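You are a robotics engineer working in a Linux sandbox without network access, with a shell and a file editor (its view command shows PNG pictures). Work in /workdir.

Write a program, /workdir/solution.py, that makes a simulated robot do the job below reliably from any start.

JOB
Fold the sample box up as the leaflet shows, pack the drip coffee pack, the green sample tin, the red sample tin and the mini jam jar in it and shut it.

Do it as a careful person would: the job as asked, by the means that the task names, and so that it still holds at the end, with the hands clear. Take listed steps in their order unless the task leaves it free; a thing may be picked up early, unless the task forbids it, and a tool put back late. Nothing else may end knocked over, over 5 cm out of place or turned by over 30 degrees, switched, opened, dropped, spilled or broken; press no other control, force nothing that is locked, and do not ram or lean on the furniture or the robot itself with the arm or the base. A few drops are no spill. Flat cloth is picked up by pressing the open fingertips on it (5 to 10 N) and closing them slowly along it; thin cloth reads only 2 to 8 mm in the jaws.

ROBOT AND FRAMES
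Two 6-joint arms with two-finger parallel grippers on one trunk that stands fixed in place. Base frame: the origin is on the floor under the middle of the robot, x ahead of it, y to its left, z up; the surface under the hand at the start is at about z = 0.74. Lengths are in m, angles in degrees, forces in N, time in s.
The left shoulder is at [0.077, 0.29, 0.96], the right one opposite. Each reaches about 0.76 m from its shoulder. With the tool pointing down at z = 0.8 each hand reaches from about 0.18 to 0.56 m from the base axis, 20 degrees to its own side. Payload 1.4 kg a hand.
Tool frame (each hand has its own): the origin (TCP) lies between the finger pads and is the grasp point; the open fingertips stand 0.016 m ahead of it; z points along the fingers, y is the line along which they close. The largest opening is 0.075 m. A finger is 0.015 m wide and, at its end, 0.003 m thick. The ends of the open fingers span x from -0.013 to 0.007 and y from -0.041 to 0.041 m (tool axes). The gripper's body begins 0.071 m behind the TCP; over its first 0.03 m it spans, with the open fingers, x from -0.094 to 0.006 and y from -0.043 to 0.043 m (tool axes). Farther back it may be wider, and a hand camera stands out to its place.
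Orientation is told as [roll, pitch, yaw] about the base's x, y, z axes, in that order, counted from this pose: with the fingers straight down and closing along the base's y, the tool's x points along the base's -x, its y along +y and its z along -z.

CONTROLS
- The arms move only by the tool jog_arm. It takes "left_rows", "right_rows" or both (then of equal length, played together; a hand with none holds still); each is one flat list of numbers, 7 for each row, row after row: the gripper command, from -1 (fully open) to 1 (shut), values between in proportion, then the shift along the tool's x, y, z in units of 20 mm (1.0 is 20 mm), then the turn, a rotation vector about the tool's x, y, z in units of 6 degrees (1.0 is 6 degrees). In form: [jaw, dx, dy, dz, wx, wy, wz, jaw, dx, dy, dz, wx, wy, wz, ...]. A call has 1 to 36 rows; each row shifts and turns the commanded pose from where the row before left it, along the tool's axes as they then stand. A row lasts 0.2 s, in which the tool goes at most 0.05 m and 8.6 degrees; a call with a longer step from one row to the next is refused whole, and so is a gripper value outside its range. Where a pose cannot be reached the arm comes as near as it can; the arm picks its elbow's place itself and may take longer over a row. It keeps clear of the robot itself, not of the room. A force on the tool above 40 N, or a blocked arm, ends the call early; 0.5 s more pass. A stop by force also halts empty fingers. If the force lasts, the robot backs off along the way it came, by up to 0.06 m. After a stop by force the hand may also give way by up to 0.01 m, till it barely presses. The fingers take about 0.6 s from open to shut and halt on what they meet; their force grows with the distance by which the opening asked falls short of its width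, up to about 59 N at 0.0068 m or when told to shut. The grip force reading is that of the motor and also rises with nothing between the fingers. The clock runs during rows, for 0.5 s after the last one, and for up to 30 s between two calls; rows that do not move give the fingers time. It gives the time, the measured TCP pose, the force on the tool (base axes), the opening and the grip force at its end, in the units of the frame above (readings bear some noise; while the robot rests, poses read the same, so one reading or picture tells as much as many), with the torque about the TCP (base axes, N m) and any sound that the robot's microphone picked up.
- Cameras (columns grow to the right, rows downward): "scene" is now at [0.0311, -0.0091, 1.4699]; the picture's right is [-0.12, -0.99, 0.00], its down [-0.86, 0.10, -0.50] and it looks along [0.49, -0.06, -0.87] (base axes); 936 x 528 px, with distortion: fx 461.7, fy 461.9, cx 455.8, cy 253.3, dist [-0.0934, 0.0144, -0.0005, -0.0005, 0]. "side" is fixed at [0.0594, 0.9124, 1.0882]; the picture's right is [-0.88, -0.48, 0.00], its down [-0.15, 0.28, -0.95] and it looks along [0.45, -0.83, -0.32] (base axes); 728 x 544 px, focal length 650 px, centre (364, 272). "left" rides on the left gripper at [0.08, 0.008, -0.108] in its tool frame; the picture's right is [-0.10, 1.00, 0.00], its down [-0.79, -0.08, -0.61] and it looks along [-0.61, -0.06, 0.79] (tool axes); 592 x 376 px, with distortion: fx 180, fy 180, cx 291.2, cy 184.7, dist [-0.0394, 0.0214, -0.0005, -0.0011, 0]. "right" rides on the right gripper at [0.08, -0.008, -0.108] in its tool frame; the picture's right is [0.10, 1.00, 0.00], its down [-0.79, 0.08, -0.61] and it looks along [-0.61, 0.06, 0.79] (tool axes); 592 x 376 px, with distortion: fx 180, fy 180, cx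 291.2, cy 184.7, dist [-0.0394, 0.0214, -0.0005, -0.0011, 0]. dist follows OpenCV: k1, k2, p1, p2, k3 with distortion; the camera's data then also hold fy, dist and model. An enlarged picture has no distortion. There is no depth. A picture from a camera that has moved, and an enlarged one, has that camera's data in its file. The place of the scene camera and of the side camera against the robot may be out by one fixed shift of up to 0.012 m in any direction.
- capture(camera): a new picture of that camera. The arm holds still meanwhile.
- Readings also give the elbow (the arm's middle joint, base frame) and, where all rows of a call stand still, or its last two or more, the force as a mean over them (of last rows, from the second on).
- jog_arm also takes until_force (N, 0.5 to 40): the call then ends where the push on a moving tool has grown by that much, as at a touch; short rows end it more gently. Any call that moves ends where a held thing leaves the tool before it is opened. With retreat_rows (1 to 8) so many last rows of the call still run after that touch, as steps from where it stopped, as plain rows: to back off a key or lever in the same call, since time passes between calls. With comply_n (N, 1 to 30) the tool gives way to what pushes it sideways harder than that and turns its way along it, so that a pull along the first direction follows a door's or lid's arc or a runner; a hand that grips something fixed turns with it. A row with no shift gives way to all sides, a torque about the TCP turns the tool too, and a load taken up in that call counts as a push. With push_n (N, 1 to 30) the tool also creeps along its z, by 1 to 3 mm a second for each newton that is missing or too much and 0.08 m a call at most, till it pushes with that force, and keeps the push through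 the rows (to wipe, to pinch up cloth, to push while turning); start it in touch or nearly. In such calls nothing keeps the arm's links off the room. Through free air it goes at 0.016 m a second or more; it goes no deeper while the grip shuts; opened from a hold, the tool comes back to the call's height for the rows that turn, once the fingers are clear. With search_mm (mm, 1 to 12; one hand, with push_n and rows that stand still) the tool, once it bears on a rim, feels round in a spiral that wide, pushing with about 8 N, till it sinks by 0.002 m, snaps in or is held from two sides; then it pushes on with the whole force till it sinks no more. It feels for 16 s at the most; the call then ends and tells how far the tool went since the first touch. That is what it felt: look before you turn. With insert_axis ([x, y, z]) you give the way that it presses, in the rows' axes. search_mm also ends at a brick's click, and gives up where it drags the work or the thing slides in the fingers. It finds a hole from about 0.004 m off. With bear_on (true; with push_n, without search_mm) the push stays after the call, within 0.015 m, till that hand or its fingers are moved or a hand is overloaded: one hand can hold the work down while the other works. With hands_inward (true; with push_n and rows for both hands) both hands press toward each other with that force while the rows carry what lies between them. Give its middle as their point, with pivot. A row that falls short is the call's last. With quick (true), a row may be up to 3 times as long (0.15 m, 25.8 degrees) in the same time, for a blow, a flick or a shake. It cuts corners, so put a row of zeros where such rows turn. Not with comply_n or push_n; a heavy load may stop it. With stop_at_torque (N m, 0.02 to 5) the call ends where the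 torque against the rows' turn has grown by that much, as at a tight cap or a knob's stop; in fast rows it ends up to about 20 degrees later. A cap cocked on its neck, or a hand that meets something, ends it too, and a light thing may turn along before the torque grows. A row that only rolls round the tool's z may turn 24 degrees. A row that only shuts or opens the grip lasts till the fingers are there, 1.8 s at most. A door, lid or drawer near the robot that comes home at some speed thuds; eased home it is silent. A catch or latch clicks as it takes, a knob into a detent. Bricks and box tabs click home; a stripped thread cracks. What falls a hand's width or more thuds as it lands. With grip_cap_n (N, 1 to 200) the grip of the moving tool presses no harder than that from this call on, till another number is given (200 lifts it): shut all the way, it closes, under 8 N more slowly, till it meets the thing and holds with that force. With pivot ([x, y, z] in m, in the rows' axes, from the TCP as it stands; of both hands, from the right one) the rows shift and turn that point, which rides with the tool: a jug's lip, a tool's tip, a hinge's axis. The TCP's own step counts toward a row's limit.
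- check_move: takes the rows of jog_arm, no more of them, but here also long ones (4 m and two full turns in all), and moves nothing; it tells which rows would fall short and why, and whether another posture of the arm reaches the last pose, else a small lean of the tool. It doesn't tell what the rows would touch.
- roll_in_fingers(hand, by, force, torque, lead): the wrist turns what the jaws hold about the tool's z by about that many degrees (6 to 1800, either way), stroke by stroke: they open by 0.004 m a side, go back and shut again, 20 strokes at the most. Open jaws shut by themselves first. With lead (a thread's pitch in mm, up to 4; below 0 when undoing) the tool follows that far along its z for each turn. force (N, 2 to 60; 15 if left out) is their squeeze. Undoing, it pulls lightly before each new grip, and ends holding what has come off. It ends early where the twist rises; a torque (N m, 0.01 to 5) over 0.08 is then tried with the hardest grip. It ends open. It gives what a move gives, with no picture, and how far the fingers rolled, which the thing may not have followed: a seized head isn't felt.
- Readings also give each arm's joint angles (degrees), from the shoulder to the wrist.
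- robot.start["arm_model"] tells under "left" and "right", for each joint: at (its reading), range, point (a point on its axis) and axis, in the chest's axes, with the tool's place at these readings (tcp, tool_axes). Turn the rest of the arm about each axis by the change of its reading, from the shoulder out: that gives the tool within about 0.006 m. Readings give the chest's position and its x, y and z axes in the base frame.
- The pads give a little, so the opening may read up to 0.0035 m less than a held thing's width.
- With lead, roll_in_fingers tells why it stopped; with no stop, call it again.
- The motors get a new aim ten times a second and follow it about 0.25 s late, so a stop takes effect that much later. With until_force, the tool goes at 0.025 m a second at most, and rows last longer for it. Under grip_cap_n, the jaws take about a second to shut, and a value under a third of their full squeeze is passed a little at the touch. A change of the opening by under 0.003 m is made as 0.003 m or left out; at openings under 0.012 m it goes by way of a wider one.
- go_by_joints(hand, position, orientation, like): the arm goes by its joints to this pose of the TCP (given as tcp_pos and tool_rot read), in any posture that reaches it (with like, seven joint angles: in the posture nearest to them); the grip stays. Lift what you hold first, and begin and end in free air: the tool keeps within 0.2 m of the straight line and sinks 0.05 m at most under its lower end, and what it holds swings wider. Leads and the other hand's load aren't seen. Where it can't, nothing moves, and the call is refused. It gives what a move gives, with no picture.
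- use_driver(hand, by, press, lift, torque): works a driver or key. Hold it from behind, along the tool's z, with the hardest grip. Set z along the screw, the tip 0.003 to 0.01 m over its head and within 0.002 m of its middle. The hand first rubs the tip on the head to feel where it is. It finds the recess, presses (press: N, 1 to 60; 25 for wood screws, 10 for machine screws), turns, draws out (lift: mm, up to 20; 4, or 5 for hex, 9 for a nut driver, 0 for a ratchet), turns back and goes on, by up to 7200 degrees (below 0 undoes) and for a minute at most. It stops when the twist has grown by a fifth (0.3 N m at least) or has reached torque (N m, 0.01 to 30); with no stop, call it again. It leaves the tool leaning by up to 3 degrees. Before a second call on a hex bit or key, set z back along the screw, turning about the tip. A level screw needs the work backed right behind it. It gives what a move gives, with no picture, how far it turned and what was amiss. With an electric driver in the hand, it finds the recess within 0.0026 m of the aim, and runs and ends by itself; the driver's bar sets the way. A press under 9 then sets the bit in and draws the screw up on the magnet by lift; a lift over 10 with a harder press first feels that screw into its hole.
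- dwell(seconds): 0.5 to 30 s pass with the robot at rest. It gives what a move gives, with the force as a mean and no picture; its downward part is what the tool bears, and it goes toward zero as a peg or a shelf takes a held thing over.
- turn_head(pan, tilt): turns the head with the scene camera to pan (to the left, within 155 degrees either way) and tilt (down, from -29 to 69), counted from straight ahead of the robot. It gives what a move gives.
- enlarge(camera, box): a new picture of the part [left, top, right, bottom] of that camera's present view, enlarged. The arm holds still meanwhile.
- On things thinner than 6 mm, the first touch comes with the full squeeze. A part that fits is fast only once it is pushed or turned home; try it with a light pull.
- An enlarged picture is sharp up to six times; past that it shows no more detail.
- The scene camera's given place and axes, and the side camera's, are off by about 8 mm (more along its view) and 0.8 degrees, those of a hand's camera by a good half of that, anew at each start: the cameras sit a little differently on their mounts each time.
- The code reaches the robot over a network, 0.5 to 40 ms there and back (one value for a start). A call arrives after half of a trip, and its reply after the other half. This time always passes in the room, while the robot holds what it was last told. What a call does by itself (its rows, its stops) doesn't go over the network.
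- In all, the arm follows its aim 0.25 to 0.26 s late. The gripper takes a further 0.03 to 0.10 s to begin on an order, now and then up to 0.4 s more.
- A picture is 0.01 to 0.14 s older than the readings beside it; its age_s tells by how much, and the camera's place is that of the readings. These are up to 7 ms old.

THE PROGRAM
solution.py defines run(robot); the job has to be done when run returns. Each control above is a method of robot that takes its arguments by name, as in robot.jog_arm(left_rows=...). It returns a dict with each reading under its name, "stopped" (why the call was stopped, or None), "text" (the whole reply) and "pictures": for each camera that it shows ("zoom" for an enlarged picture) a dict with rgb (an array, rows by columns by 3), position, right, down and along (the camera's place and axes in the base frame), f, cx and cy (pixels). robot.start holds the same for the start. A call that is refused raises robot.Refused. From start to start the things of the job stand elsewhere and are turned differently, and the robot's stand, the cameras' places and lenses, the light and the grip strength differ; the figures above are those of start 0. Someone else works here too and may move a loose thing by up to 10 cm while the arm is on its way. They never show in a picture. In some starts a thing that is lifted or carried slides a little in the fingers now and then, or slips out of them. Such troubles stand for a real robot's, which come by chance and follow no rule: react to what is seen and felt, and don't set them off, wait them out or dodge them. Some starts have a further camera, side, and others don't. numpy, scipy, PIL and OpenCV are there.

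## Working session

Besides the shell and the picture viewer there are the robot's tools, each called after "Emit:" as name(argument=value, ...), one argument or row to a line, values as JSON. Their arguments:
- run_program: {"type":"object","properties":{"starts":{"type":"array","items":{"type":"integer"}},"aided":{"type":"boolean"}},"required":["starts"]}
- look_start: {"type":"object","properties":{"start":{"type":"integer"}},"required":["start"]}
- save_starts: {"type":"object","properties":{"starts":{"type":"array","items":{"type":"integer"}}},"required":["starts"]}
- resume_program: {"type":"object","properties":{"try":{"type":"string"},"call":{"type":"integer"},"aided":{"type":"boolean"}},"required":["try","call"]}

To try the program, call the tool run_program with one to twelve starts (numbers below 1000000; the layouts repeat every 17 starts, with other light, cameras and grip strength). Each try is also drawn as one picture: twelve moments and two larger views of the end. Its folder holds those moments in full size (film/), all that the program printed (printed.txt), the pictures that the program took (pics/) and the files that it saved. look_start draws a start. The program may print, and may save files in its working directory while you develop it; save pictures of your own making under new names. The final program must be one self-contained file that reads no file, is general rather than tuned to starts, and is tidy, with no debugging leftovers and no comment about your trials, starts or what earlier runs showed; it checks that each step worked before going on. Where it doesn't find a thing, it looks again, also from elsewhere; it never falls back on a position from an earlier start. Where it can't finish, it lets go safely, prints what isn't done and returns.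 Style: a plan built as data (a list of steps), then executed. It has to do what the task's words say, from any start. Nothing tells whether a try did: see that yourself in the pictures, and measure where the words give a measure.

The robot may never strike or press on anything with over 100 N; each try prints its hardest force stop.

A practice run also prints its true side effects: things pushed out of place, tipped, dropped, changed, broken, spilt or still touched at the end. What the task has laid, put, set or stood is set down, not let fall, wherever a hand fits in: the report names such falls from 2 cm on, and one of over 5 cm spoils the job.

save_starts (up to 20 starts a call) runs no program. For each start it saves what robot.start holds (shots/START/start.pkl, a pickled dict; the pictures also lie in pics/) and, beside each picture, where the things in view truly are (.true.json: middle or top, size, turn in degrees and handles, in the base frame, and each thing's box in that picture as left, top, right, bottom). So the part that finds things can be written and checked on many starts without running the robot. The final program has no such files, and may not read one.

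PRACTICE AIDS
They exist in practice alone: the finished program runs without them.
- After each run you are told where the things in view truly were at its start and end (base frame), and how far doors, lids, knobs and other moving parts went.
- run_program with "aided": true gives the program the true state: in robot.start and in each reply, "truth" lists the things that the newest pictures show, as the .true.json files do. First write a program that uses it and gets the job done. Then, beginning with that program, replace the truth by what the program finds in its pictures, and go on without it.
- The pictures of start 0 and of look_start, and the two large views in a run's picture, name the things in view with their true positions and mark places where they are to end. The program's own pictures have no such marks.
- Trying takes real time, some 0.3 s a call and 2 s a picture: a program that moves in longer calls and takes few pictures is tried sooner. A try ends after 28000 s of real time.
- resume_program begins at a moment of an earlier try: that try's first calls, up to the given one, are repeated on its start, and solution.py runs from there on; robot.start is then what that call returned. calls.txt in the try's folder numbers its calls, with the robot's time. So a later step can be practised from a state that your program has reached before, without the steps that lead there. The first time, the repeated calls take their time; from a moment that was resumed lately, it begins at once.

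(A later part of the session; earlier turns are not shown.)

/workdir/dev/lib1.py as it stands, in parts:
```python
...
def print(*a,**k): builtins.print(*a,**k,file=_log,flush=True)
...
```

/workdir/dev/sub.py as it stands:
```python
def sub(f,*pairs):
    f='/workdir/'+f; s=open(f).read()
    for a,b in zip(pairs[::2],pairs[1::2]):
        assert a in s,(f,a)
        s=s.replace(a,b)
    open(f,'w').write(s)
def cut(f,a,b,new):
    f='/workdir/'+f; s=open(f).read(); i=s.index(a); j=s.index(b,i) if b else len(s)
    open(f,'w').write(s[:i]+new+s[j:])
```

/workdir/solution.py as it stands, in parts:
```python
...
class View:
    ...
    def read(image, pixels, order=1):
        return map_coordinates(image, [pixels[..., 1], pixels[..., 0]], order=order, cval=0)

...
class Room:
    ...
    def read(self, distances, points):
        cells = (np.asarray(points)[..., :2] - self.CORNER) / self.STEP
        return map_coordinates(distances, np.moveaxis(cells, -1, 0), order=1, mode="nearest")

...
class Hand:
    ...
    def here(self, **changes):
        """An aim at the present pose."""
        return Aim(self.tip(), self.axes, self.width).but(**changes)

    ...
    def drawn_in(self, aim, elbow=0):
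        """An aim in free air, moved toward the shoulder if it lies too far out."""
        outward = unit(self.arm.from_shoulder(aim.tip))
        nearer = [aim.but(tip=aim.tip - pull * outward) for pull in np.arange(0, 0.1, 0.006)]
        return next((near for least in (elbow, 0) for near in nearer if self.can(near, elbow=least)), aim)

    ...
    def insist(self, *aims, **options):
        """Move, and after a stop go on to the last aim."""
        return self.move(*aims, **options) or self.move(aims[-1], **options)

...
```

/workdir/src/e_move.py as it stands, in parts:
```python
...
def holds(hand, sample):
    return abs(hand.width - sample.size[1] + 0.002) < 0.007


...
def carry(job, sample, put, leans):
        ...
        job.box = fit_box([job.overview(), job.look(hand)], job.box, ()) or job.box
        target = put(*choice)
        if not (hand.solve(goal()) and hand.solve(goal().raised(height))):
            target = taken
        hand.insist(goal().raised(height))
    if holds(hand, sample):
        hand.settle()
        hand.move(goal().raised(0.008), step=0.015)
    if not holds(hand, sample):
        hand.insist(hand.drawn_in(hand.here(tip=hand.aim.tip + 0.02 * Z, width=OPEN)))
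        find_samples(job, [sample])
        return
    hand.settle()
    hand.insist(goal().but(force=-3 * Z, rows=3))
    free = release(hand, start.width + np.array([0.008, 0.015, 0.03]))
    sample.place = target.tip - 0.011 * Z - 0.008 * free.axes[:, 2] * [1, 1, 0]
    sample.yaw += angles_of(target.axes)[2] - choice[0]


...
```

View /tmp/v.png

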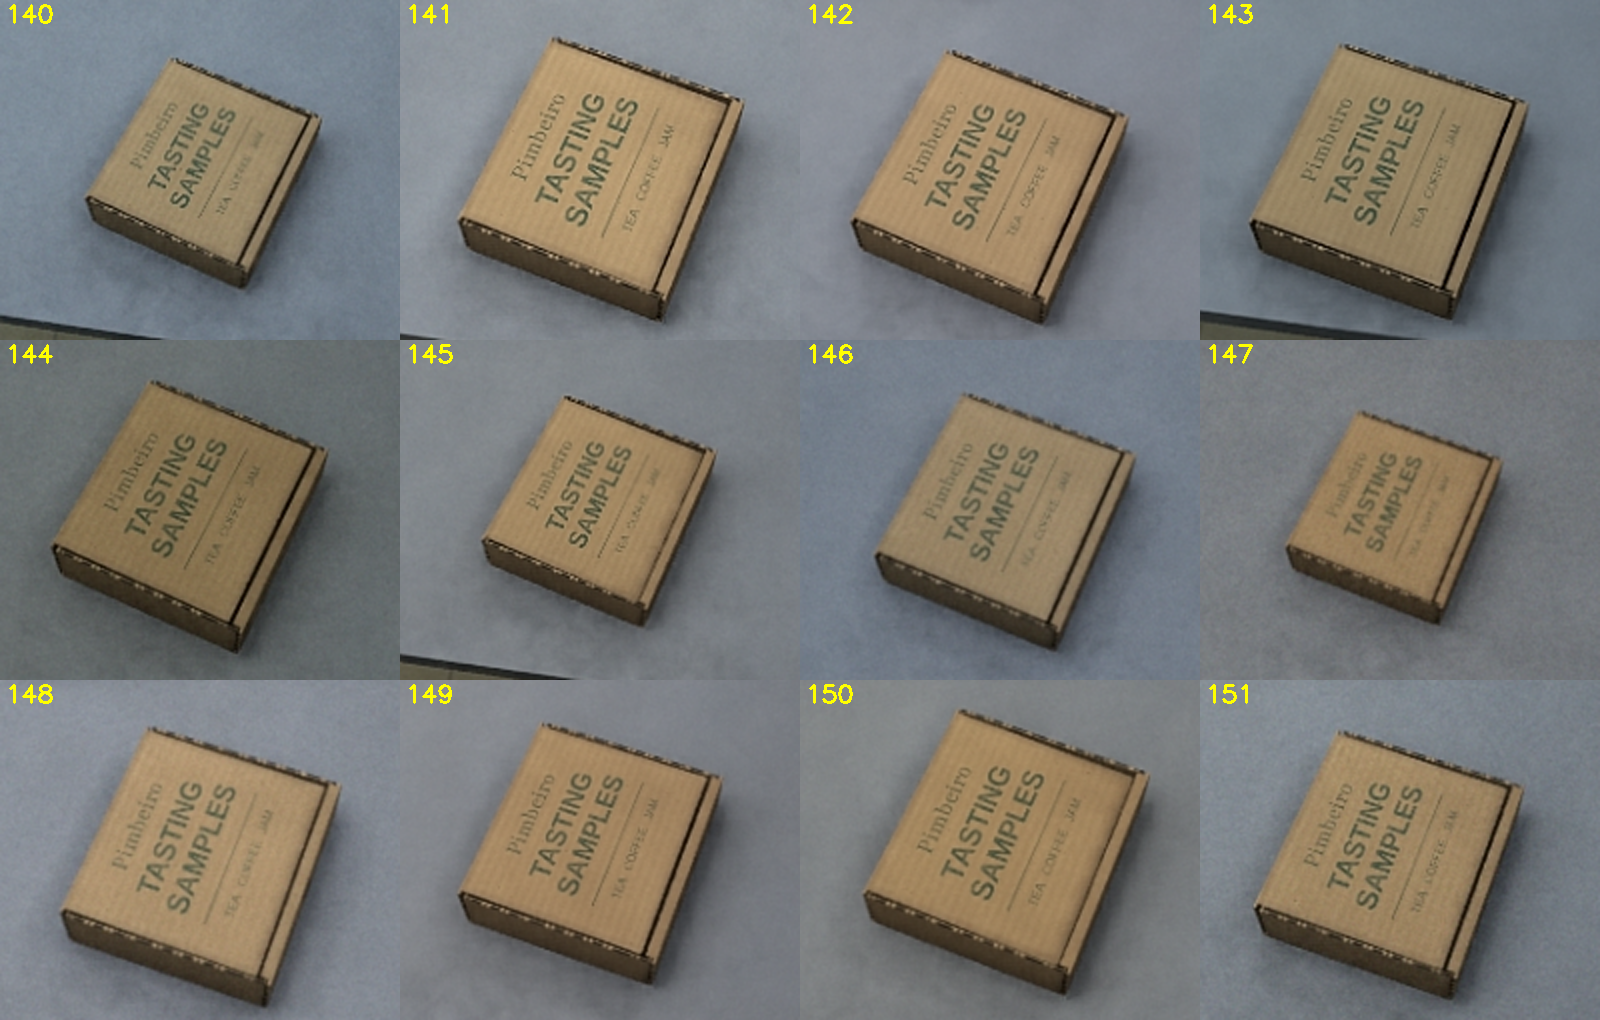

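View /workdir/runs/173_start146/film.png

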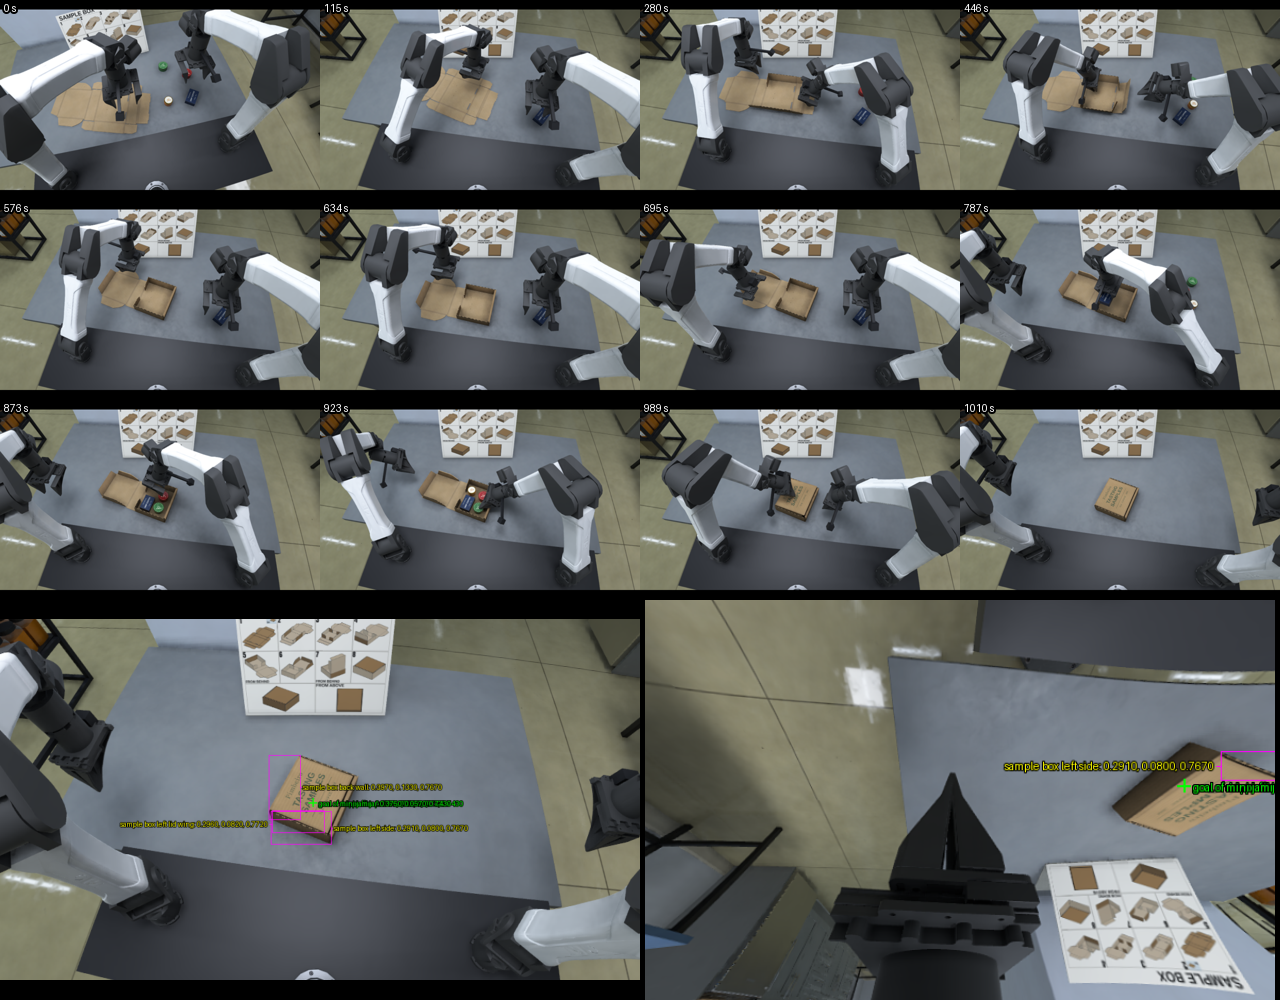

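```bash
cd /workdir; echo "slips in logged runs:"; grep -h "held thing left the tool carry" runs/*/log.txt | wc -l; echo "sightings of a tilted sample:"; grep -E "(tin|jar|pack) [0-9.]+ \[.* t[1-9]" runs/*/log.txt | cut -c1-170 | head -20
python3 - <<'E'
import glob,re
# a lost sample makes the program park the right hand and take a lone scene picture
for s in range(140,152):
    d=f'/workdir/runs/173_start{s}'
    pics=sorted((int(p.split('/')[-1].split('_')[0]),p.split('_')[-1][:-4]) for p in glob.glob(d+'/pics/*.png'))
    lone=[n for i,(n,c) in enumerate(pics) if c=='scene' and not (i+1<len(pics) and pics[i+1][0]==n+1 and pics[i+1][1]!='scene')]
    print(s,len(pics),lone)
E
head -5 runs/173_start140/calls.txt
```

```text
slips in logged runs:
14
sightings of a tilted sample:
140 183 [0, 4, 31, 59, 60, 619, 704, 719, 755, 768, 873]
141 181 [0, 4, 31, 59, 60, 732, 744, 845]
142 191 [0, 4, 31, 59, 60, 882]
143 207 [0, 4, 31, 59, 60, 633, 640, 760, 961]
144 191 [0, 4, 31, 59, 60, 884]
145 184 [0, 4, 31, 59, 60, 620, 836]
146 181 [0, 4, 31, 59, 60, 547, 686, 700, 803]
147 187 [0, 4, 31, 59, 60, 737, 882]
148 175 [0, 4, 31, 59, 60, 816]
149 171 [0, 4, 31, 59, 60, 809]
150 189 [0, 4, 31, 59, 60, 633, 723, 885]
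151 190 [0, 4, 27, 55, 56, 877]
1 1.3 s turn_head
2 2.7 s go_by_joints
3 4.0 s go_by_joints
4 4.1 s capture
5 5.8 s go_by_joints
```

```bash
cd /workdir; python3 - <<'E'
exec(open('/workdir/dev/sub.py').read())
sub('src/e_move.py','''    if not holds(hand, sample):
        hand.insist(hand.drawn_in(hand.here(''','''    if not holds(hand, sample):
        print(f"The {sample.name} has slipped out of the fingers; looking for it.")
        hand.insist(hand.drawn_in(hand.here(''')
E
cat src/*.py > solution.py; python3 -m py_compile solution.py; diff solution.py dev/final_173.py; grep -n "open(\|truth\|pickle\|import " solution.py
python3 - <<'E'
import ast,re
s=open('/workdir/solution.py').read(); t=ast.parse(s)
names=[n.name for n in ast.walk(t) if isinstance(n,(ast.FunctionDef,ast.ClassDef))]+[x.id for n in t.body if isinstance(n,ast.Assign) for g in n.targets for x in ast.walk(g) if isinstance(x,ast.Name)]
print('used once only:',[n for n in set(names) if len(re.findall(r'\b'+n+r'\b',s))<2], 'lines',s.count('\n'),'longest',max(map(len,s.split('\n'))))
E
grep -n "#" solution.py | grep -v "\-\-\-\-" | sed 's/.*#/#/'
```

```text
1390d1389
<         print(f"The {sample.name} has slipped out of the fingers; looking for it.")
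10:from contextlib import suppress
11:from dataclasses import dataclass, field, replace
12:from functools import partial
14:import cv2
15:import numpy as np
16:from scipy.ndimage import map_coordinates
17:from scipy.optimize import least_squares
18:from scipy.spatial.transform import Rotation
used once only: [] lines 2090 longest 145
# height of the table top
# half the card's thickness
# from the TCP to the fingertips
# widest opening of the jaws
# the finger on the outer side
# how far the camera may be from its pose, m and degrees
# length, width, height; round if the first two are equal
# tells its pixels from red, green and blue against the table's
# N
# x and y in the box, the hand's yaw there and the leans that it may have
# width of its top against that of its foot
# edges are rounded
# the third reading is a dummy
# of the joint servos, N m / rad
# unseen by the encoders, degrees / N m
# links and gripper, kg
# of each joint's range, degrees
# with a straighter elbow the arm lags its readings
# the hands stay ahead of or above the robot's deck
# of the hand as it takes a sample
# of a stroke: shift outward, more grip
# beyond the wrist's range the hand turns round
# a lid that has not caught comes to rest about so
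# after a failure; other steps are just repeatedgrep: warning: stray \ before -
grep: warning: stray \ before -
grep: warning: stray \ before -
```

Emit:
run_program(
  starts=[152,153,154,155,156,157,158,159,160,161,162,163],
)

```text
start 152: the program ran to its end; ended at 201 s after 192 calls; force stops 0; side effects: none; picture: runs/174_start152/film.png
truly, at the start (base frame, m): sample box middle [0.33, 0.201, 0.741], turned -4.0 degrees; drip coffee pack middle [0.34, -0.142, 0.754], turned -177.0 degrees; sample box inside top [0.33, 0.202, 0.743], turned -4.0 degrees; sample tin middle [0.522, -0.167, 0.754], turned -86.0 degrees; sample tin middle [0.384, -0.055, 0.754], turned 156.0 degrees; mini jam jar middle [0.549, 0.052, 0.757], turned 116.0 degrees; sample box front wall middle [0.323, 0.097, 0.741], turned to -0.0 degrees (shut 90.0, open 0.0); sample box right side middle [0.441, 0.193, 0.741], turned to 0.0 degrees (shut 90.0, open 0.0); sample box wall top middle [0.321, 0.068, 0.741], turned to -0.0 degrees (shut 90.0, open 0.0); sample box right front ear middle [0.434, 0.088, 0.741], turned to -0.0 degrees (shut 90.0, open 0.0); sample box back wall middle [0.337, 0.305, 0.741], turned to -0.0 degrees (shut 90.0, open 0.0); sample box left side middle [0.218, 0.208, 0.741], turned to 0.0 degrees (shut 90.0, open 0.0); sample box inner wall middle [0.319, 0.04, 0.741], turned to -0.0 degrees (shut 90.0, open 0.0); sample box right back ear middle [0.448, 0.297, 0.741], turned to 0.0 degrees (shut 90.0, open 0.0); sample box left front ear middle [0.211, 0.103, 0.741], turned to -0.0 degrees (shut 90.0, open 0.0); sample box left back ear middle [0.225, 0.311, 0.741], turned to 0.0 degrees (shut 90.0, open 0.0)
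truly, at the end (base frame, m): sample box middle [0.33, 0.201, 0.741], turned -4.0 degrees; drip coffee pack middle [0.345, -0.269, 0.754], turned -180.0 degrees; sample box inside top [0.33, 0.202, 0.743], turned -4.0 degrees; sample tin middle [0.522, -0.167, 0.754], turned -86.0 degrees; sample tin middle [0.381, -0.116, 0.766], turned 37.0 degrees; mini jam jar middle [0.549, 0.052, 0.757], turned 116.0 degrees; sample box left lid wing middle [0.242, 0.413, 0.741], turned to 0.0 degrees (shut 90.0, open 0.0); sample box lid flap middle [0.349, 0.498, 0.741], turned to 0.0 degrees (shut 90.0, open 0.0); sample box lid middle [0.343, 0.403, 0.741], turned to 0.0 degrees (shut 90.0, open 0.0); sample box left back ear middle [0.225, 0.311, 0.741], turned to 0.0 degrees (shut 90.0, open 0.0); sample box back wall middle [0.337, 0.305, 0.741], turned to -0.0 degrees (shut 90.0, open 0.0); sample box right lid wing middle [0.444, 0.4, 0.741], turned to 0.0 degrees (shut 90.0, open 0.0); sample box right back ear middle [0.448, 0.297, 0.741], turned to 0.0 degrees (shut 90.0, open 0.0); sample box left side middle [0.218, 0.208, 0.741], turned to 0.0 degrees (shut 90.0, open 0.0); sample box right side middle [0.441, 0.193, 0.741], turned to 0.0 degrees (shut 90.0, open 0.0); sample box left front ear middle [0.211, 0.103, 0.741], turned to -0.0 degrees (shut 90.0, open 0.0)
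truly, parts that move: sample box front wall turns from 90 (shut) to 0 (open) degrees: -0 at the start, -0 to -0 on the way, -0 at the end; sample box right side turns from 90 (shut) to 0 (open) degrees: 0 at the start, 0 to 0 on the way, 0 at the end; sample box wall top turns from 90 (shut) to 0 (open) degrees: -0 at the start, -0 to -0 on the way, -0 at the end; sample box right front ear turns from 90 (shut) to 0 (open) degrees: -0 at the start, -0 to -0 on the way, -0 at the end; sample box back wall turns from 90 (shut) to 0 (open) degrees: -0 at the start, -0 to -0 on the way, -0 at the end; sample box left side turns from 90 (shut) to 0 (open) degrees: 0 at the start, 0 to 0 on the way, 0 at the end; sample box inner wall turns from 90 (shut) to 0 (open) degrees: -0 at the start, -0 to -0 on the way, -0 at the end; sample box right back ear turns from 90 (shut) to 0 (open) degrees: 0 at the start, 0 to 0 on the way, 0 at the end
The red tin has slipped out of the fingers; looking for it.
Trouble with 'clear the work place': the red tin cannot be gripped
Trouble with 'clear the work place': the red tin cannot be gripped
Trouble with 'clear the work place': the red tin cannot be gripped
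Not done: clear the work place; lay the blank out; fold the right wall up; set the box straight; fold the left wall up; fold the back ears in; fold the front ears in; crease the wall top; close the front wall; lay the lid flat; set the box for packing; check the back ears; fold the flap up; fold the right wing up; fold the left wing up; pack the coffee pack; pack the green tin; pack the red tin; pack the jam jar; shut the lid

start 153: the program ran to its end; ended at 1113 s after 820 calls; force stops 1, the hardest at 40 N; side effects: none; picture: runs/174_start153/film.png
truly, at the start (base frame, m): sample box middle [0.388, 0.19, 0.741], turned 11.0 degrees; drip coffee pack middle [0.442, -0.24, 0.754], turned 178.0 degrees; sample box inside top [0.388, 0.192, 0.743], turned 11.0 degrees; sample tin middle [0.529, -0.028, 0.754], turned 130.0 degrees; sample tin middle [0.666, -0.145, 0.754], turned -112.0 degrees; mini jam jar middle [0.455, -0.121, 0.757], turned -110.0 degrees; sample box left side middle [0.279, 0.17, 0.741], turned to 0.0 degrees (shut 90.0, open 0.0); sample box left front ear middle [0.298, 0.067, 0.741], turned to -0.0 degrees (shut 90.0, open 0.0); sample box front wall middle [0.408, 0.088, 0.741], turned to -0.0 degrees (shut 90.0, open 0.0); sample box wall top middle [0.413, 0.06, 0.741], turned to -0.0 degrees (shut 90.0, open 0.0); sample box inner wall middle [0.418, 0.033, 0.741], turned to 0.0 degrees (shut 90.0, open 0.0); sample box left back ear middle [0.26, 0.272, 0.741], turned to 0.0 degrees (shut 90.0, open 0.0); sample box back wall middle [0.369, 0.293, 0.741], turned to -0.0 degrees (shut 90.0, open 0.0); sample box right side middle [0.498, 0.211, 0.741], turned to 0.0 degrees (shut 90.0, open 0.0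); sample box right front ear middle [0.517, 0.108, 0.741], turned to -0.0 degrees (shut 90.0, open 0.0); sample box right back ear middle [0.479, 0.313, 0.741], turned to 0.0 degrees (shut 90.0, open 0.0)
truly, at the end (base frame, m): sample box middle [0.39, 0.06, 0.741], turned -16.0 degrees; drip coffee pack middle [0.366, 0.099, 0.757], turned 164.0 degrees; sample box inside top [0.39, 0.062, 0.743], turned -16.0 degrees; sample tin middle [0.35, 0.048, 0.758], turned 133.0 degrees; sample tin middle [0.414, 0.024, 0.758], turned -98.0 degrees; mini jam jar middle [0.436, 0.079, 0.76], turned -61.0 degrees; sample box left back ear middle [0.354, 0.149, 0.767], turned to 89.5 degrees (shut 90.0, open 0.0); sample box back wall middle [0.412, 0.137, 0.767], turned to 88.2 degrees (shut 90.0, open 0.0); sample box left lid wing middle [0.312, 0.087, 0.769], turned to 88.7 degrees (shut 90.0, open 0.0); sample box left side middle [0.307, 0.084, 0.767], turned to 89.6 degrees (shut 90.0, open 0.0)
truly, parts that move: sample box left side turns from 90 (shut) to 0 (open) degrees: 0 at the start, 0 to 136.1 on the way, 89.6 at the end; sample box left front ear turns from 90 (shut) to 0 (open) degrees: -0 at the start, -3.2 to 128.2 on the way, 89.6 at the end; sample box front wall turns from 90 (shut) to 0 (open) degrees: -0 at the start, -0.1 to 92.3 on the way, 89.5 at the end; sample box wall top turns from 90 (shut) to 0 (open) degrees: -0 at the start, -0.2 to 98.3 on the way, 81 at the end; sample box inner wall turns from 90 (shut) to 0 (open) degrees: 0 at the start, -1 to 110.9 on the way, 98.1 at the end; sample box left back ear turns from 90 (shut) to 0 (open) degrees: 0 at the start, -3.2 to 158.5 on the way, 89.5 at the end; sample box back wall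 turns from 90 (shut) to 0 (open) degrees: -0 at the start, -0.8 to 90.6 on the way, 88.2 at the end; sample box right side turns from 90 (shut) to 0 (open) degrees: 0 at the start, 0 to 134.1 on the way, 89.6 at the end
The jam jar has slipped out of the fingers; looking for it.
The box is folded, packed and shut.

start 154: the program ran to its end; ended at 1228 s after 859 calls; force stops 2, the hardest at 40 N; side effects: none; picture: runs/174_start154/film.png
truly, at the start (base frame, m): sample box middle [0.365, 0.077, 0.741], turned 9.0 degrees; drip coffee pack middle [0.269, -0.268, 0.754], turned -153.0 degrees; sample box inside top [0.365, 0.079, 0.743], turned 9.0 degrees; sample tin middle [0.543, -0.178, 0.754], turned -13.0 degrees; sample tin middle [0.379, -0.226, 0.754], turned 1.0 degrees; mini jam jar middle [0.284, -0.163, 0.757], turned 156.0 degrees; sample box left side middle [0.255, 0.06, 0.741], turned to 0.0 degrees (shut 90.0, open 0.0); sample box left back ear middle [0.239, 0.163, 0.741], turned to 0.0 degrees (shut 90.0, open 0.0); sample box left front ear middle [0.271, -0.044, 0.741], turned to -0.0 degrees (shut 90.0, open 0.0); sample box back wall middle [0.349, 0.18, 0.741], turned to -0.0 degrees (shut 90.0, open 0.0); sample box front wall middle [0.381, -0.026, 0.741], turned to -0.0 degrees (shut 90.0, open 0.0); sample box inner wall middle [0.389, -0.082, 0.741], turned to 0.0 degrees (shut 90.0, open 0.0); sample box wall top middle [0.385, -0.054, 0.741], turned to -0.0 degrees (shut 90.0, open 0.0); sample box left lid wing middle [0.234, 0.266, 0.741], turned to 0.0 degrees (shut 90.0, open 0.0); sample box right side middle [0.475, 0.094, 0.741], turned to 0.0 degrees (shut 90.0, open 0.0); sample box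 lid middle [0.334, 0.278, 0.741], turned to 0.0 degrees (shut 90.0, open 0.0)
truly, at the end (base frame, m): sample box middle [0.376, 0.055, 0.741], turned -1.0 degrees; drip coffee pack middle [0.345, 0.089, 0.757], turned 179.0 degrees; sample box inside top [0.376, 0.057, 0.743], turned -1.0 degrees; sample tin middle [0.341, 0.034, 0.758], turned 5.0 degrees; sample tin middle [0.409, 0.029, 0.758], turned 30.0 degrees; mini jam jar middle [0.419, 0.091, 0.76], turned -155.0 degrees; sample box left back ear middle [0.319, 0.131, 0.767], turned to 91.7 degrees (shut 90.0, open 0.0); sample box back wall middle [0.378, 0.135, 0.767], turned to 87.8 degrees (shut 90.0, open 0.0); sample box right back ear middle [0.436, 0.129, 0.767], turned to 91.9 degrees (shut 90.0, open 0.0)
truly, parts that move: sample box left side turns from 90 (shut) to 0 (open) degrees: 0 at the start, 0 to 134.9 on the way, 89.5 at the end; sample box left back ear turns from 90 (shut) to 0 (open) degrees: 0 at the start, -1.3 to 160.3 on the way, 91.7 at the end; sample box left front ear turns from 90 (shut) to 0 (open) degrees: -0 at the start, -1.3 to 128.6 on the way, 89.6 at the end; sample box back wall turns from 90 (shut) to 0 (open) degrees: -0 at the start, -1.7 to 90.6 on the way, 87.8 at the end; sample box front wall turns from 90 (shut) to 0 (open) degrees: -0 at the start, -0 to 93.4 on the way, 89.6 at the end; sample box inner wall turns from 90 (shut) to 0 (open) degrees: 0 at the start, -3.2 to 110.8 on the way, 99.6 at the end; sample box wall top turns from 90 (shut) to 0 (open) degrees: -0 at the start, -0.1 to 97.6 on the way, 80.1 at the end; sample box left lid wing turns from 90 (shut) to 0 (open) degrees: 0 at the start, 0 to 151 on the way, 88.4 at the end
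The box is folded, packed and shut.

start 155: the program ran to its end; ended at 1107 s after 822 calls; force stops 4, the hardest at 40 N; side effects: none; picture: runs/174_start155/film.png
truly, at the start (base frame, m): sample box middle [0.479, 0.123, 0.741], turned -27.0 degrees; drip coffee pack middle [0.489, -0.297, 0.754], turned 61.0 degrees; sample box inside top [0.48, 0.124, 0.743], turned -27.0 degrees; sample tin middle [0.624, -0.115, 0.754], turned -159.0 degrees; sample tin middle [0.361, -0.121, 0.754], turned 11.0 degrees; mini jam jar middle [0.397, -0.198, 0.757], turned 133.0 degrees; sample box left front ear middle [0.332, 0.081, 0.741], turned to -0.0 degrees (shut 90.0, open 0.0); sample box inner wall middle [0.405, -0.02, 0.741], turned to -0.0 degrees (shut 90.0, open 0.0); sample box wall top middle [0.418, 0.005, 0.741], turned to -0.0 degrees (shut 90.0, open 0.0); sample box front wall middle [0.431, 0.03, 0.741], turned to -0.0 degrees (shut 90.0, open 0.0); sample box left side middle [0.38, 0.174, 0.741], turned to 0.0 degrees (shut 90.0, open 0.0); sample box left back ear middle [0.428, 0.266, 0.741], turned to 0.0 degrees (shut 90.0, open 0.0); sample box right front ear middle [0.53, -0.022, 0.741], turned to -0.0 degrees (shut 90.0, open 0.0); sample box back wall middle [0.527, 0.215, 0.741], turned to -0.0 degrees (shut 90.0, open 0.0); sample box right side middle [0.579, 0.071, 0.741], turned to 0.0 degrees (shut 90.0, open 0.0)
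truly, at the end (base frame, m): sample box middle [0.38, 0.058, 0.741], turned -9.0 degrees; drip coffee pack middle [0.355, 0.097, 0.757], turned -9.0 degrees; sample box inside top [0.381, 0.06, 0.743], turned -9.0 degrees; sample tin middle [0.342, 0.041, 0.758], turned -153.0 degrees; sample tin middle [0.409, 0.026, 0.758], turned 33.0 degrees; mini jam jar middle [0.426, 0.088, 0.76], turned 169.0 degrees; sample box left back ear middle [0.334, 0.141, 0.767], turned to 91.9 degrees (shut 90.0, open 0.0); sample box back wall middle [0.393, 0.137, 0.767], turned to 87.8 degrees (shut 90.0, open 0.0); sample box left lid wing middle [0.299, 0.075, 0.772], turned to 88.6 degrees (shut 90.0, open 0.0); sample box right back ear middle [0.45, 0.123, 0.767], turned to 92.0 degrees (shut 90.0, open 0.0); sample box left side middle [0.295, 0.072, 0.767], turned to 89.6 degrees (shut 90.0, open 0.0); sample box lid middle [0.381, 0.065, 0.791], turned to 92.5 degrees (shut 90.0, open 0.0)
truly, parts that move: sample box left front ear turns from 90 (shut) to 0 (open) degrees: -0 at the start, -2.1 to 129.9 on the way, 89.6 at the end; sample box inner wall turns from 90 (shut) to 0 (open) degrees: -0 at the start, -1.1 to 112.1 on the way, 96.8 at the end; sample box wall top turns from 90 (shut) to 0 (open) degrees: -0 at the start, -0.1 to 97.6 on the way, 82.4 at the end; sample box front wall turns from 90 (shut) to 0 (open) degrees: -0 at the start, -0.1 to 92.5 on the way, 89.5 at the end; sample box left side turns from 90 (shut) to 0 (open) degrees: 0 at the start, 0 to 135.4 on the way, 89.6 at the end; sample box left back ear turns from 90 (shut) to 0 (open) degrees: 0 at the start, -2.1 to 159.7 on the way, 91.9 at the end; sample box right front ear turns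 from 90 (shut) to 0 (open) degrees: -0 at the start, -0 to 128.2 on the way, 89.6 at the end; sample box back wall turns from 90 (shut) to 0 (open) degrees: -0 at the start, -1.1 to 90.6 on the way, 87.8 at the end
The box is folded, packed and shut.

start 156: the program ran to its end; ended at 1094 s after 803 calls; force stops 4, the hardest at 40 N; side effects: none; picture: runs/174_start156/film.png
truly, at the start (base frame, m): sample box middle [0.406, 0.128, 0.741], turned 39.0 degrees; drip coffee pack middle [0.535, -0.156, 0.754], turned 20.0 degrees; sample box inside top [0.405, 0.13, 0.743], turned 39.0 degrees; sample tin middle [0.346, -0.12, 0.754], turned -13.0 degrees; sample tin middle [0.267, -0.307, 0.754], turned 89.0 degrees; mini jam jar middle [0.428, -0.258, 0.757], turned -130.0 degrees; sample box left side middle [0.319, 0.059, 0.741], turned to 0.0 degrees (shut 90.0, open 0.0); sample box left back ear middle [0.254, 0.14, 0.741], turned to 0.0 degrees (shut 90.0, open 0.0); sample box back wall middle [0.341, 0.21, 0.741], turned to -0.0 degrees (shut 90.0, open 0.0); sample box left front ear middle [0.385, -0.023, 0.741], turned to -0.0 degrees (shut 90.0, open 0.0); sample box left lid wing middle [0.198, 0.226, 0.741], turned to 0.0 degrees (shut 90.0, open 0.0); sample box front wall middle [0.471, 0.047, 0.741], turned to -0.0 degrees (shut 90.0, open 0.0); sample box lid middle [0.279, 0.287, 0.741], turned to 0.0 degrees (shut 90.0, open 0.0); sample box wall top middle [0.489, 0.025, 0.741], turned to -0.0 degrees (shut 90.0, open 0.0); sample box right side middle [0.493, 0.198, 0.741], turned to 0.0 degrees (shut 90.0, open 0.0); sample box right back ear middle [0.428, 0.279, 0.741], turned to 0.0 degrees (shut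 90.0, open 0.0)
truly, at the end (base frame, m): sample box middle [0.383, 0.069, 0.741], turned -15.0 degrees; drip coffee pack middle [0.358, 0.106, 0.757], turned -15.0 degrees; sample box inside top [0.383, 0.07, 0.743], turned -15.0 degrees; sample tin middle [0.345, 0.056, 0.758], turned 33.0 degrees; sample tin middle [0.411, 0.036, 0.758], turned 103.0 degrees; mini jam jar middle [0.43, 0.096, 0.76], turned -84.0 degrees; sample box left back ear middle [0.345, 0.156, 0.767], turned to 92.3 degrees (shut 90.0, open 0.0); sample box back wall middle [0.403, 0.146, 0.767], turned to 87.9 degrees (shut 90.0, open 0.0); sample box left lid wing middle [0.304, 0.094, 0.77], turned to 88.8 degrees (shut 90.0, open 0.0); sample box left side middle [0.299, 0.091, 0.767], turned to 89.6 degrees (shut 90.0, open 0.0)
truly, parts that move: sample box left side turns from 90 (shut) to 0 (open) degrees: 0 at the start, 0 to 135.1 on the way, 89.6 at the end; sample box left back ear turns from 90 (shut) to 0 (open) degrees: 0 at the start, -1.5 to 161.4 on the way, 92.3 at the end; sample box back wall turns from 90 (shut) to 0 (open) degrees: -0 at the start, -0.5 to 90.6 on the way, 87.9 at the end; sample box left front ear turns from 90 (shut) to 0 (open) degrees: -0 at the start, -1.5 to 128.7 on the way, 89.6 at the end; sample box left lid wing turns from 90 (shut) to 0 (open) degrees: 0 at the start, 0 to 151.6 on the way, 88.8 at the end; sample box front wall turns from 90 (shut) to 0 (open) degrees: -0 at the start, -0.8 to 92.5 on the way, 89.5 at the end; sample box lid turns from 90 (shut) to 0 (open) degrees: 0 at the start, -0.1 to 93.8 on the way, 93.8 at the end; sample box wall top turns from 90 (shut) to 0 (open) degrees: -0 at the start, -0.1 to 97.7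 on the way, 81.7 at the end
The box is folded, packed and shut.

start 157: the program ran to its end; ended at 1138 s after 840 calls; force stops 0; side effects: none; picture: runs/174_start157/film.png
truly, at the start (base frame, m): sample box middle [0.436, 0.275, 0.741], turned -3.0 degrees; drip coffee pack middle [0.329, -0.187, 0.754], turned -93.0 degrees; sample box inside top [0.436, 0.277, 0.743], turned -3.0 degrees; sample tin middle [0.542, -0.016, 0.754], turned 124.0 degrees; sample tin middle [0.418, -0.19, 0.754], turned 106.0 degrees; mini jam jar middle [0.386, -0.043, 0.757], turned 43.0 degrees; sample box left front ear middle [0.32, 0.176, 0.741], turned to -0.0 degrees (shut 90.0, open 0.0); sample box wall top middle [0.43, 0.143, 0.741], turned to -0.0 degrees (shut 90.0, open 0.0); sample box left side middle [0.325, 0.281, 0.741], turned to 0.0 degrees (shut 90.0, open 0.0); sample box front wall middle [0.431, 0.171, 0.741], turned to -0.0 degrees (shut 90.0, open 0.0); sample box inner wall middle [0.428, 0.115, 0.741], turned to 0.0 degrees (shut 90.0, open 0.0); sample box left back ear middle [0.33, 0.385, 0.741], turned to 0.0 degrees (shut 90.0, open 0.0); sample box right front ear middle [0.542, 0.165, 0.741], turned to -0.0 degrees (shut 90.0, open 0.0); sample box back wall middle [0.441, 0.38, 0.741], turned to -0.0 degrees (shut 90.0, open 0.0); sample box right side middle [0.548, 0.27, 0.741], turned to 0.0 degrees (shut 90.0, open 0.0); sample box right back ear middle [0.553, 0.374, 0.741], turned to 0.0 degrees (shut 90.0, open 0.0)
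truly, at the end (base frame, m): sample box middle [0.38, 0.059, 0.741], turned -17.0 degrees; drip coffee pack middle [0.359, 0.1, 0.757], turned 163.0 degrees; sample box inside top [0.38, 0.061, 0.743], turned -17.0 degrees; sample tin middle [0.338, 0.045, 0.758], turned 121.0 degrees; sample tin middle [0.407, 0.027, 0.758], turned 103.0 degrees; mini jam jar middle [0.428, 0.081, 0.76], turned 85.0 degrees; sample box left back ear middle [0.345, 0.148, 0.767], turned to 91.6 degrees (shut 90.0, open 0.0); sample box back wall middle [0.403, 0.136, 0.767], turned to 87.8 degrees (shut 90.0, open 0.0); sample box left lid wing middle [0.302, 0.088, 0.77], turned to 89.4 degrees (shut 90.0, open 0.0); sample box left side middle [0.297, 0.085, 0.767], turned to 89.6 degrees (shut 90.0, open 0.0)
truly, parts that move: sample box left front ear turns from 90 (shut) to 0 (open) degrees: -0 at the start, -1.3 to 130 on the way, 89.6 at the end; sample box wall top turns from 90 (shut) to 0 (open) degrees: -0 at the start, -0.2 to 97.4 on the way, 79.4 at the end; sample box left side turns from 90 (shut) to 0 (open) degrees: 0 at the start, 0 to 116.9 on the way, 89.6 at the end; sample box front wall turns from 90 (shut) to 0 (open) degrees: -0 at the start, -2.4 to 93 on the way, 89.5 at the end; sample box inner wall turns from 90 (shut) to 0 (open) degrees: 0 at the start, -2.3 to 110.3 on the way, 99.6 at the end; sample box left back ear turns from 90 (shut) to 0 (open) degrees: 0 at the start, -1.4 to 162.8 on the way, 91.6 at the end; sample box right front ear turns from 90 (shut) to 0 (open) degrees: -0 at the start, -2.8 to 126.2 on the way, 89.6 at the end; sample box back wall turns from 90 (shut) to 0 (open) degrees: -0 at the start, -0.2 to 90.6 on the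 way, 87.8 at the end
The box is folded, packed and shut.

start 158: the program ran to its end; ended at 1168 s after 848 calls; force stops 3, the hardest at 40 N; side effects: none; picture: runs/174_start158/film.png
truly, at the start (base frame, m): sample box middle [0.428, 0.017, 0.741], turned -19.0 degrees; drip coffee pack middle [0.536, -0.227, 0.754], turned -85.0 degrees; sample box inside top [0.428, 0.018, 0.743], turned -19.0 degrees; sample tin middle [0.306, -0.239, 0.754], turned 66.0 degrees; sample tin middle [0.651, -0.175, 0.754], turned -82.0 degrees; mini jam jar middle [0.404, -0.294, 0.757], turned -66.0 degrees; sample box left front ear middle [0.288, -0.046, 0.741], turned to -0.0 degrees (shut 90.0, open 0.0); sample box left side middle [0.323, 0.053, 0.741], turned to 0.0 degrees (shut 90.0, open 0.0); sample box inner wall middle [0.375, -0.135, 0.741], turned to -0.0 degrees (shut 90.0, open 0.0); sample box front wall middle [0.393, -0.082, 0.741], turned to -0.0 degrees (shut 90.0, open 0.0); sample box wall top middle [0.384, -0.109, 0.741], turned to -0.0 degrees (shut 90.0, open 0.0); sample box left back ear middle [0.357, 0.151, 0.741], turned to 0.0 degrees (shut 90.0, open 0.0); sample box back wall middle [0.462, 0.115, 0.741], turned to -0.0 degrees (shut 90.0, open 0.0); sample box right front ear middle [0.498, -0.119, 0.741], turned to -0.0 degrees (shut 90.0, open 0.0); sample box right side middle [0.533, -0.02, 0.741], turned to 0.0 degrees (shut 90.0, open 0.0); sample box left lid wing middle [0.401, 0.245, 0.741], turned to 0.0 degrees (shut 90.0, open 0.0)
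truly, at the end (base frame, m): sample box middle [0.394, 0.062, 0.741], turned -17.0 degrees; drip coffee pack middle [0.374, 0.101, 0.757], turned 163.0 degrees; sample box inside top [0.394, 0.064, 0.743], turned -17.0 degrees; sample tin middle [0.351, 0.047, 0.758], turned 109.0 degrees; sample tin middle [0.418, 0.025, 0.758], turned 47.0 degrees; mini jam jar middle [0.445, 0.089, 0.76], turned -41.0 degrees; sample box left back ear middle [0.36, 0.151, 0.767], turned to 91.4 degrees (shut 90.0, open 0.0); sample box back wall middle [0.417, 0.138, 0.767], turned to 89.4 degrees (shut 90.0, open 0.0); sample box left lid wing middle [0.316, 0.09, 0.769], turned to 89.1 degrees (shut 90.0, open 0.0); sample box left side middle [0.311, 0.088, 0.767], turned to 89.6 degrees (shut 90.0, open 0.0)
truly, parts that move: sample box left front ear turns from 90 (shut) to 0 (open) degrees: -0 at the start, -4.9 to 129.6 on the way, 89.6 at the end; sample box left side turns from 90 (shut) to 0 (open) degrees: 0 at the start, 0 to 136.9 on the way, 89.6 at the end; sample box inner wall turns from 90 (shut) to 0 (open) degrees: -0 at the start, -1.2 to 110.4 on the way, 99.2 at the end; sample box front wall turns from 90 (shut) to 0 (open) degrees: -0 at the start, -0 to 93.2 on the way, 89.5 at the end; sample box wall top turns from 90 (shut) to 0 (open) degrees: -0 at the start, -0.1 to 98.2 on the way, 79.8 at the end; sample box left back ear turns from 90 (shut) to 0 (open) degrees: 0 at the start, -4.9 to 159.9 on the way, 91.4 at the end; sample box back wall turns from 90 (shut) to 0 (open) degrees: -0 at the start, -1.8 to 90.6 on the way, 89.4 at the end; sample box right front ear turns from 90 (shut) to 0 (open) degrees: -0 at the start, -1.2 to 128 on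 the way, 89.6 at the end
The red tin has slipped out of the fingers; looking for it.
The box is folded, packed and shut.

start 159: the program ran to its end; ended at 1489 s after 1006 calls; force stops 1, the hardest at 40 N; side effects: none; picture: runs/174_start159/film.png
truly, at the start (base frame, m): sample box middle [0.422, 0.237, 0.741], turned 14.0 degrees; drip coffee pack middle [0.328, -0.214, 0.754], turned -99.0 degrees; sample box inside top [0.422, 0.238, 0.743], turned 14.0 degrees; sample tin middle [0.421, -0.146, 0.754], turned 11.0 degrees; sample tin middle [0.265, -0.031, 0.754], turned 13.0 degrees; mini jam jar middle [0.555, 0.018, 0.757], turned 12.0 degrees; sample box left side middle [0.314, 0.21, 0.741], turned to 0.0 degrees (shut 90.0, open 0.0); sample box left front ear middle [0.339, 0.108, 0.741], turned to -0.0 degrees (shut 90.0, open 0.0); sample box front wall middle [0.447, 0.135, 0.741], turned to -0.0 degrees (shut 90.0, open 0.0); sample box wall top middle [0.453, 0.108, 0.741], turned to -0.0 degrees (shut 90.0, open 0.0); sample box left back ear middle [0.29, 0.311, 0.741], turned to 0.0 degrees (shut 90.0, open 0.0); sample box inner wall middle [0.46, 0.081, 0.741], turned to -0.0 degrees (shut 90.0, open 0.0); sample box back wall middle [0.398, 0.338, 0.741], turned to -0.0 degrees (shut 90.0, open 0.0); sample box right side middle [0.531, 0.263, 0.741], turned to 0.0 degrees (shut 90.0, open 0.0); sample box right front ear middle [0.555, 0.161, 0.741], turned to -0.0 degrees (shut 90.0, open 0.0); sample box right back ear middle [0.506, 0.364, 0.741], turned to 0.0 degrees (shut 90.0, open 0.0)
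truly, at the end (base frame, m): sample box middle [0.391, 0.059, 0.741], turned -16.0 degrees; drip coffee pack middle [0.368, 0.098, 0.757], turned 164.0 degrees; sample box inside top [0.391, 0.061, 0.743], turned -16.0 degrees; sample tin middle [0.347, 0.04, 0.758], turned 11.0 degrees; sample tin middle [0.414, 0.026, 0.758], turned 58.0 degrees; mini jam jar middle [0.437, 0.082, 0.76], turned 41.0 degrees; sample box left back ear middle [0.354, 0.147, 0.767], turned to 93.0 degrees (shut 90.0, open 0.0); sample box back wall middle [0.412, 0.136, 0.767], turned to 90.4 degrees (shut 90.0, open 0.0); sample box left lid wing middle [0.312, 0.084, 0.769], turned to 89.3 degrees (shut 90.0, open 0.0); sample box left side middle [0.307, 0.083, 0.767], turned to 89.6 degrees (shut 90.0, open 0.0)
truly, parts that move: sample box left side turns from 90 (shut) to 0 (open) degrees: 0 at the start, 0 to 134.1 on the way, 89.6 at the end; sample box left front ear turns from 90 (shut) to 0 (open) degrees: -0 at the start, -0.2 to 131.8 on the way, 89.6 at the end; sample box front wall turns from 90 (shut) to 0 (open) degrees: -0 at the start, -0 to 93.1 on the way, 89.5 at the end; sample box wall top turns from 90 (shut) to 0 (open) degrees: -0 at the start, -0.1 to 98.2 on the way, 80.1 at the end; sample box left back ear turns from 90 (shut) to 0 (open) degrees: 0 at the start, -0.2 to 163.8 on the way, 93 at the end; sample box inner wall turns from 90 (shut) to 0 (open) degrees: -0 at the start, -1.3 to 110.9 on the way, 98.9 at the end; sample box back wall turns from 90 (shut) to 0 (open) degrees: -0 at the start, -1.6 to 90.7 on the way, 90.4 at the end; sample box right side turns from 90 (shut) to 0 (open) degrees: 0 at the start, 0 to 124.6 on the way,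 88.9 at the end
The box is folded, packed and shut.

start 160: the program ran to its end; ended at 1098 s after 851 calls; force stops 2, the hardest at 40 N; side effects: none; picture: runs/174_start160/film.png
truly, at the start (base frame, m): sample box middle [0.464, 0.292, 0.741], turned -2.0 degrees; drip coffee pack middle [0.442, -0.17, 0.754], turned 165.0 degrees; sample box inside top [0.465, 0.294, 0.743], turned -2.0 degrees; sample tin middle [0.531, -0.031, 0.754], turned 179.0 degrees; sample tin middle [0.407, -0.069, 0.754], turned 104.0 degrees; mini jam jar middle [0.531, 0.048, 0.757], turned -122.0 degrees; sample box left front ear middle [0.349, 0.192, 0.741], turned to -0.0 degrees (shut 90.0, open 0.0); sample box left side middle [0.353, 0.297, 0.741], turned to 0.0 degrees (shut 90.0, open 0.0); sample box front wall middle [0.46, 0.188, 0.741], turned to -0.0 degrees (shut 90.0, open 0.0); sample box wall top middle [0.459, 0.159, 0.741], turned to -0.0 degrees (shut 90.0, open 0.0); sample box inner wall middle [0.458, 0.132, 0.741], turned to 0.0 degrees (shut 90.0, open 0.0); sample box left back ear middle [0.357, 0.4, 0.741], turned to 0.0 degrees (shut 90.0, open 0.0); sample box back wall middle [0.469, 0.396, 0.741], turned to -0.0 degrees (shut 90.0, open 0.0); sample box right front ear middle [0.571, 0.182, 0.741], turned to -0.0 degrees (shut 90.0, open 0.0); sample box right side middle [0.576, 0.287, 0.741], turned to 0.0 degrees (shut 90.0, open 0.0); sample box left lid wing middle [0.372, 0.503, 0.741], turned to 0.0 degrees (shut 90.0, open 0.0)
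truly, at the end (base frame, m): sample box middle [0.395, 0.057, 0.741], turned -16.0 degrees; drip coffee pack middle [0.372, 0.095, 0.757], turned 164.0 degrees; sample box inside top [0.395, 0.059, 0.743], turned -16.0 degrees; sample tin middle [0.353, 0.04, 0.758], turned 163.0 degrees; sample tin middle [0.42, 0.023, 0.758], turned 150.0 degrees; mini jam jar middle [0.444, 0.083, 0.76], turned -93.0 degrees; sample box left back ear middle [0.36, 0.146, 0.767], turned to 90.3 degrees (shut 90.0, open 0.0); sample box back wall middle [0.417, 0.134, 0.767], turned to 87.5 degrees (shut 90.0, open 0.0); sample box left lid wing middle [0.318, 0.083, 0.773], turned to 91.6 degrees (shut 90.0, open 0.0); sample box left side middle [0.312, 0.081, 0.767], turned to 89.7 degrees (shut 90.0, open 0.0)
truly, parts that move: sample box left front ear turns from 90 (shut) to 0 (open) degrees: -0 at the start, -2.8 to 127.6 on the way, 89.6 at the end; sample box left side turns from 90 (shut) to 0 (open) degrees: 0 at the start, 0 to 135.8 on the way, 89.7 at the end; sample box front wall turns from 90 (shut) to 0 (open) degrees: -0 at the start, -0 to 92.6 on the way, 89.5 at the end; sample box wall top turns from 90 (shut) to 0 (open) degrees: -0 at the start, -0.1 to 97.5 on the way, 80.7 at the end; sample box inner wall turns from 90 (shut) to 0 (open) degrees: 0 at the start, -0.3 to 110.6 on the way, 98.4 at the end; sample box left back ear turns from 90 (shut) to 0 (open) degrees: 0 at the start, -2.8 to 161.7 on the way, 90.3 at the end; sample box back wall turns from 90 (shut) to 0 (open) degrees: -0 at the start, -0.1 to 90.7 on the way, 87.5 at the end; sample box right front ear turns from 90 (shut) to 0 (open) degrees: -0 at the start, -0.2 to 129 on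 the way, 89.6 at the end
The box is folded, packed and shut.

start 161: the program ran to its end; ended at 1139 s after 834 calls; force stops 1, the hardest at 40 N; side effects: none; picture: runs/174_start161/film.png
truly, at the start (base frame, m): sample box middle [0.483, 0.067, 0.741], turned 38.0 degrees; drip coffee pack middle [0.274, -0.02, 0.754], turned 20.0 degrees; sample box inside top [0.482, 0.069, 0.743], turned 38.0 degrees; sample tin middle [0.453, -0.224, 0.754], turned -139.0 degrees; sample tin middle [0.378, -0.144, 0.754], turned -90.0 degrees; mini jam jar middle [0.606, -0.135, 0.757], turned -70.0 degrees; sample box left back ear middle [0.331, 0.08, 0.741], turned to 0.0 degrees (shut 90.0, open 0.0); sample box left lid wing middle [0.276, 0.168, 0.741], turned to 0.0 degrees (shut 90.0, open 0.0); sample box back wall middle [0.419, 0.15, 0.741], turned to -0.0 degrees (shut 90.0, open 0.0); sample box lid middle [0.358, 0.228, 0.741], turned to 0.0 degrees (shut 90.0, open 0.0); sample box left side middle [0.395, -0.001, 0.741], turned to 0.0 degrees (shut 90.0, open 0.0); sample box lid flap middle [0.299, 0.302, 0.741], turned to 0.0 degrees (shut 90.0, open 0.0); sample box right lid wing middle [0.435, 0.292, 0.741], turned to 0.0 degrees (shut 90.0, open 0.0); sample box right back ear middle [0.507, 0.218, 0.741], turned to 0.0 degrees (shut 90.0, open 0.0); sample box left front ear middle [0.46, -0.084, 0.741], turned to -0.0 degrees (shut 90.0, open 0.0); sample box right side middle [0.571, 0.136, 0.741], turned to 0.0 degrees (shut 90.0, open 0.0)
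truly, at the end (base frame, m): sample box middle [0.389, 0.064, 0.741], turned -12.0 degrees; drip coffee pack middle [0.364, 0.101, 0.757], turned -13.0 degrees; sample box inside top [0.39, 0.066, 0.743], turned -12.0 degrees; sample tin middle [0.349, 0.051, 0.758], turned -92.0 degrees; sample tin middle [0.417, 0.032, 0.758], turned -41.0 degrees; mini jam jar middle [0.433, 0.087, 0.76], turned -23.0 degrees; sample box left back ear middle [0.347, 0.15, 0.767], turned to 91.2 degrees (shut 90.0, open 0.0); sample box back wall middle [0.406, 0.142, 0.767], turned to 89.0 degrees (shut 90.0, open 0.0); sample box left lid wing middle [0.309, 0.084, 0.77], turned to 87.9 degrees (shut 90.0, open 0.0); sample box left side middle [0.304, 0.082, 0.767], turned to 89.5 degrees (shut 90.0, open 0.0); sample box right back ear middle [0.462, 0.124, 0.767], turned to 92.8 degrees (shut 90.0, open 0.0)
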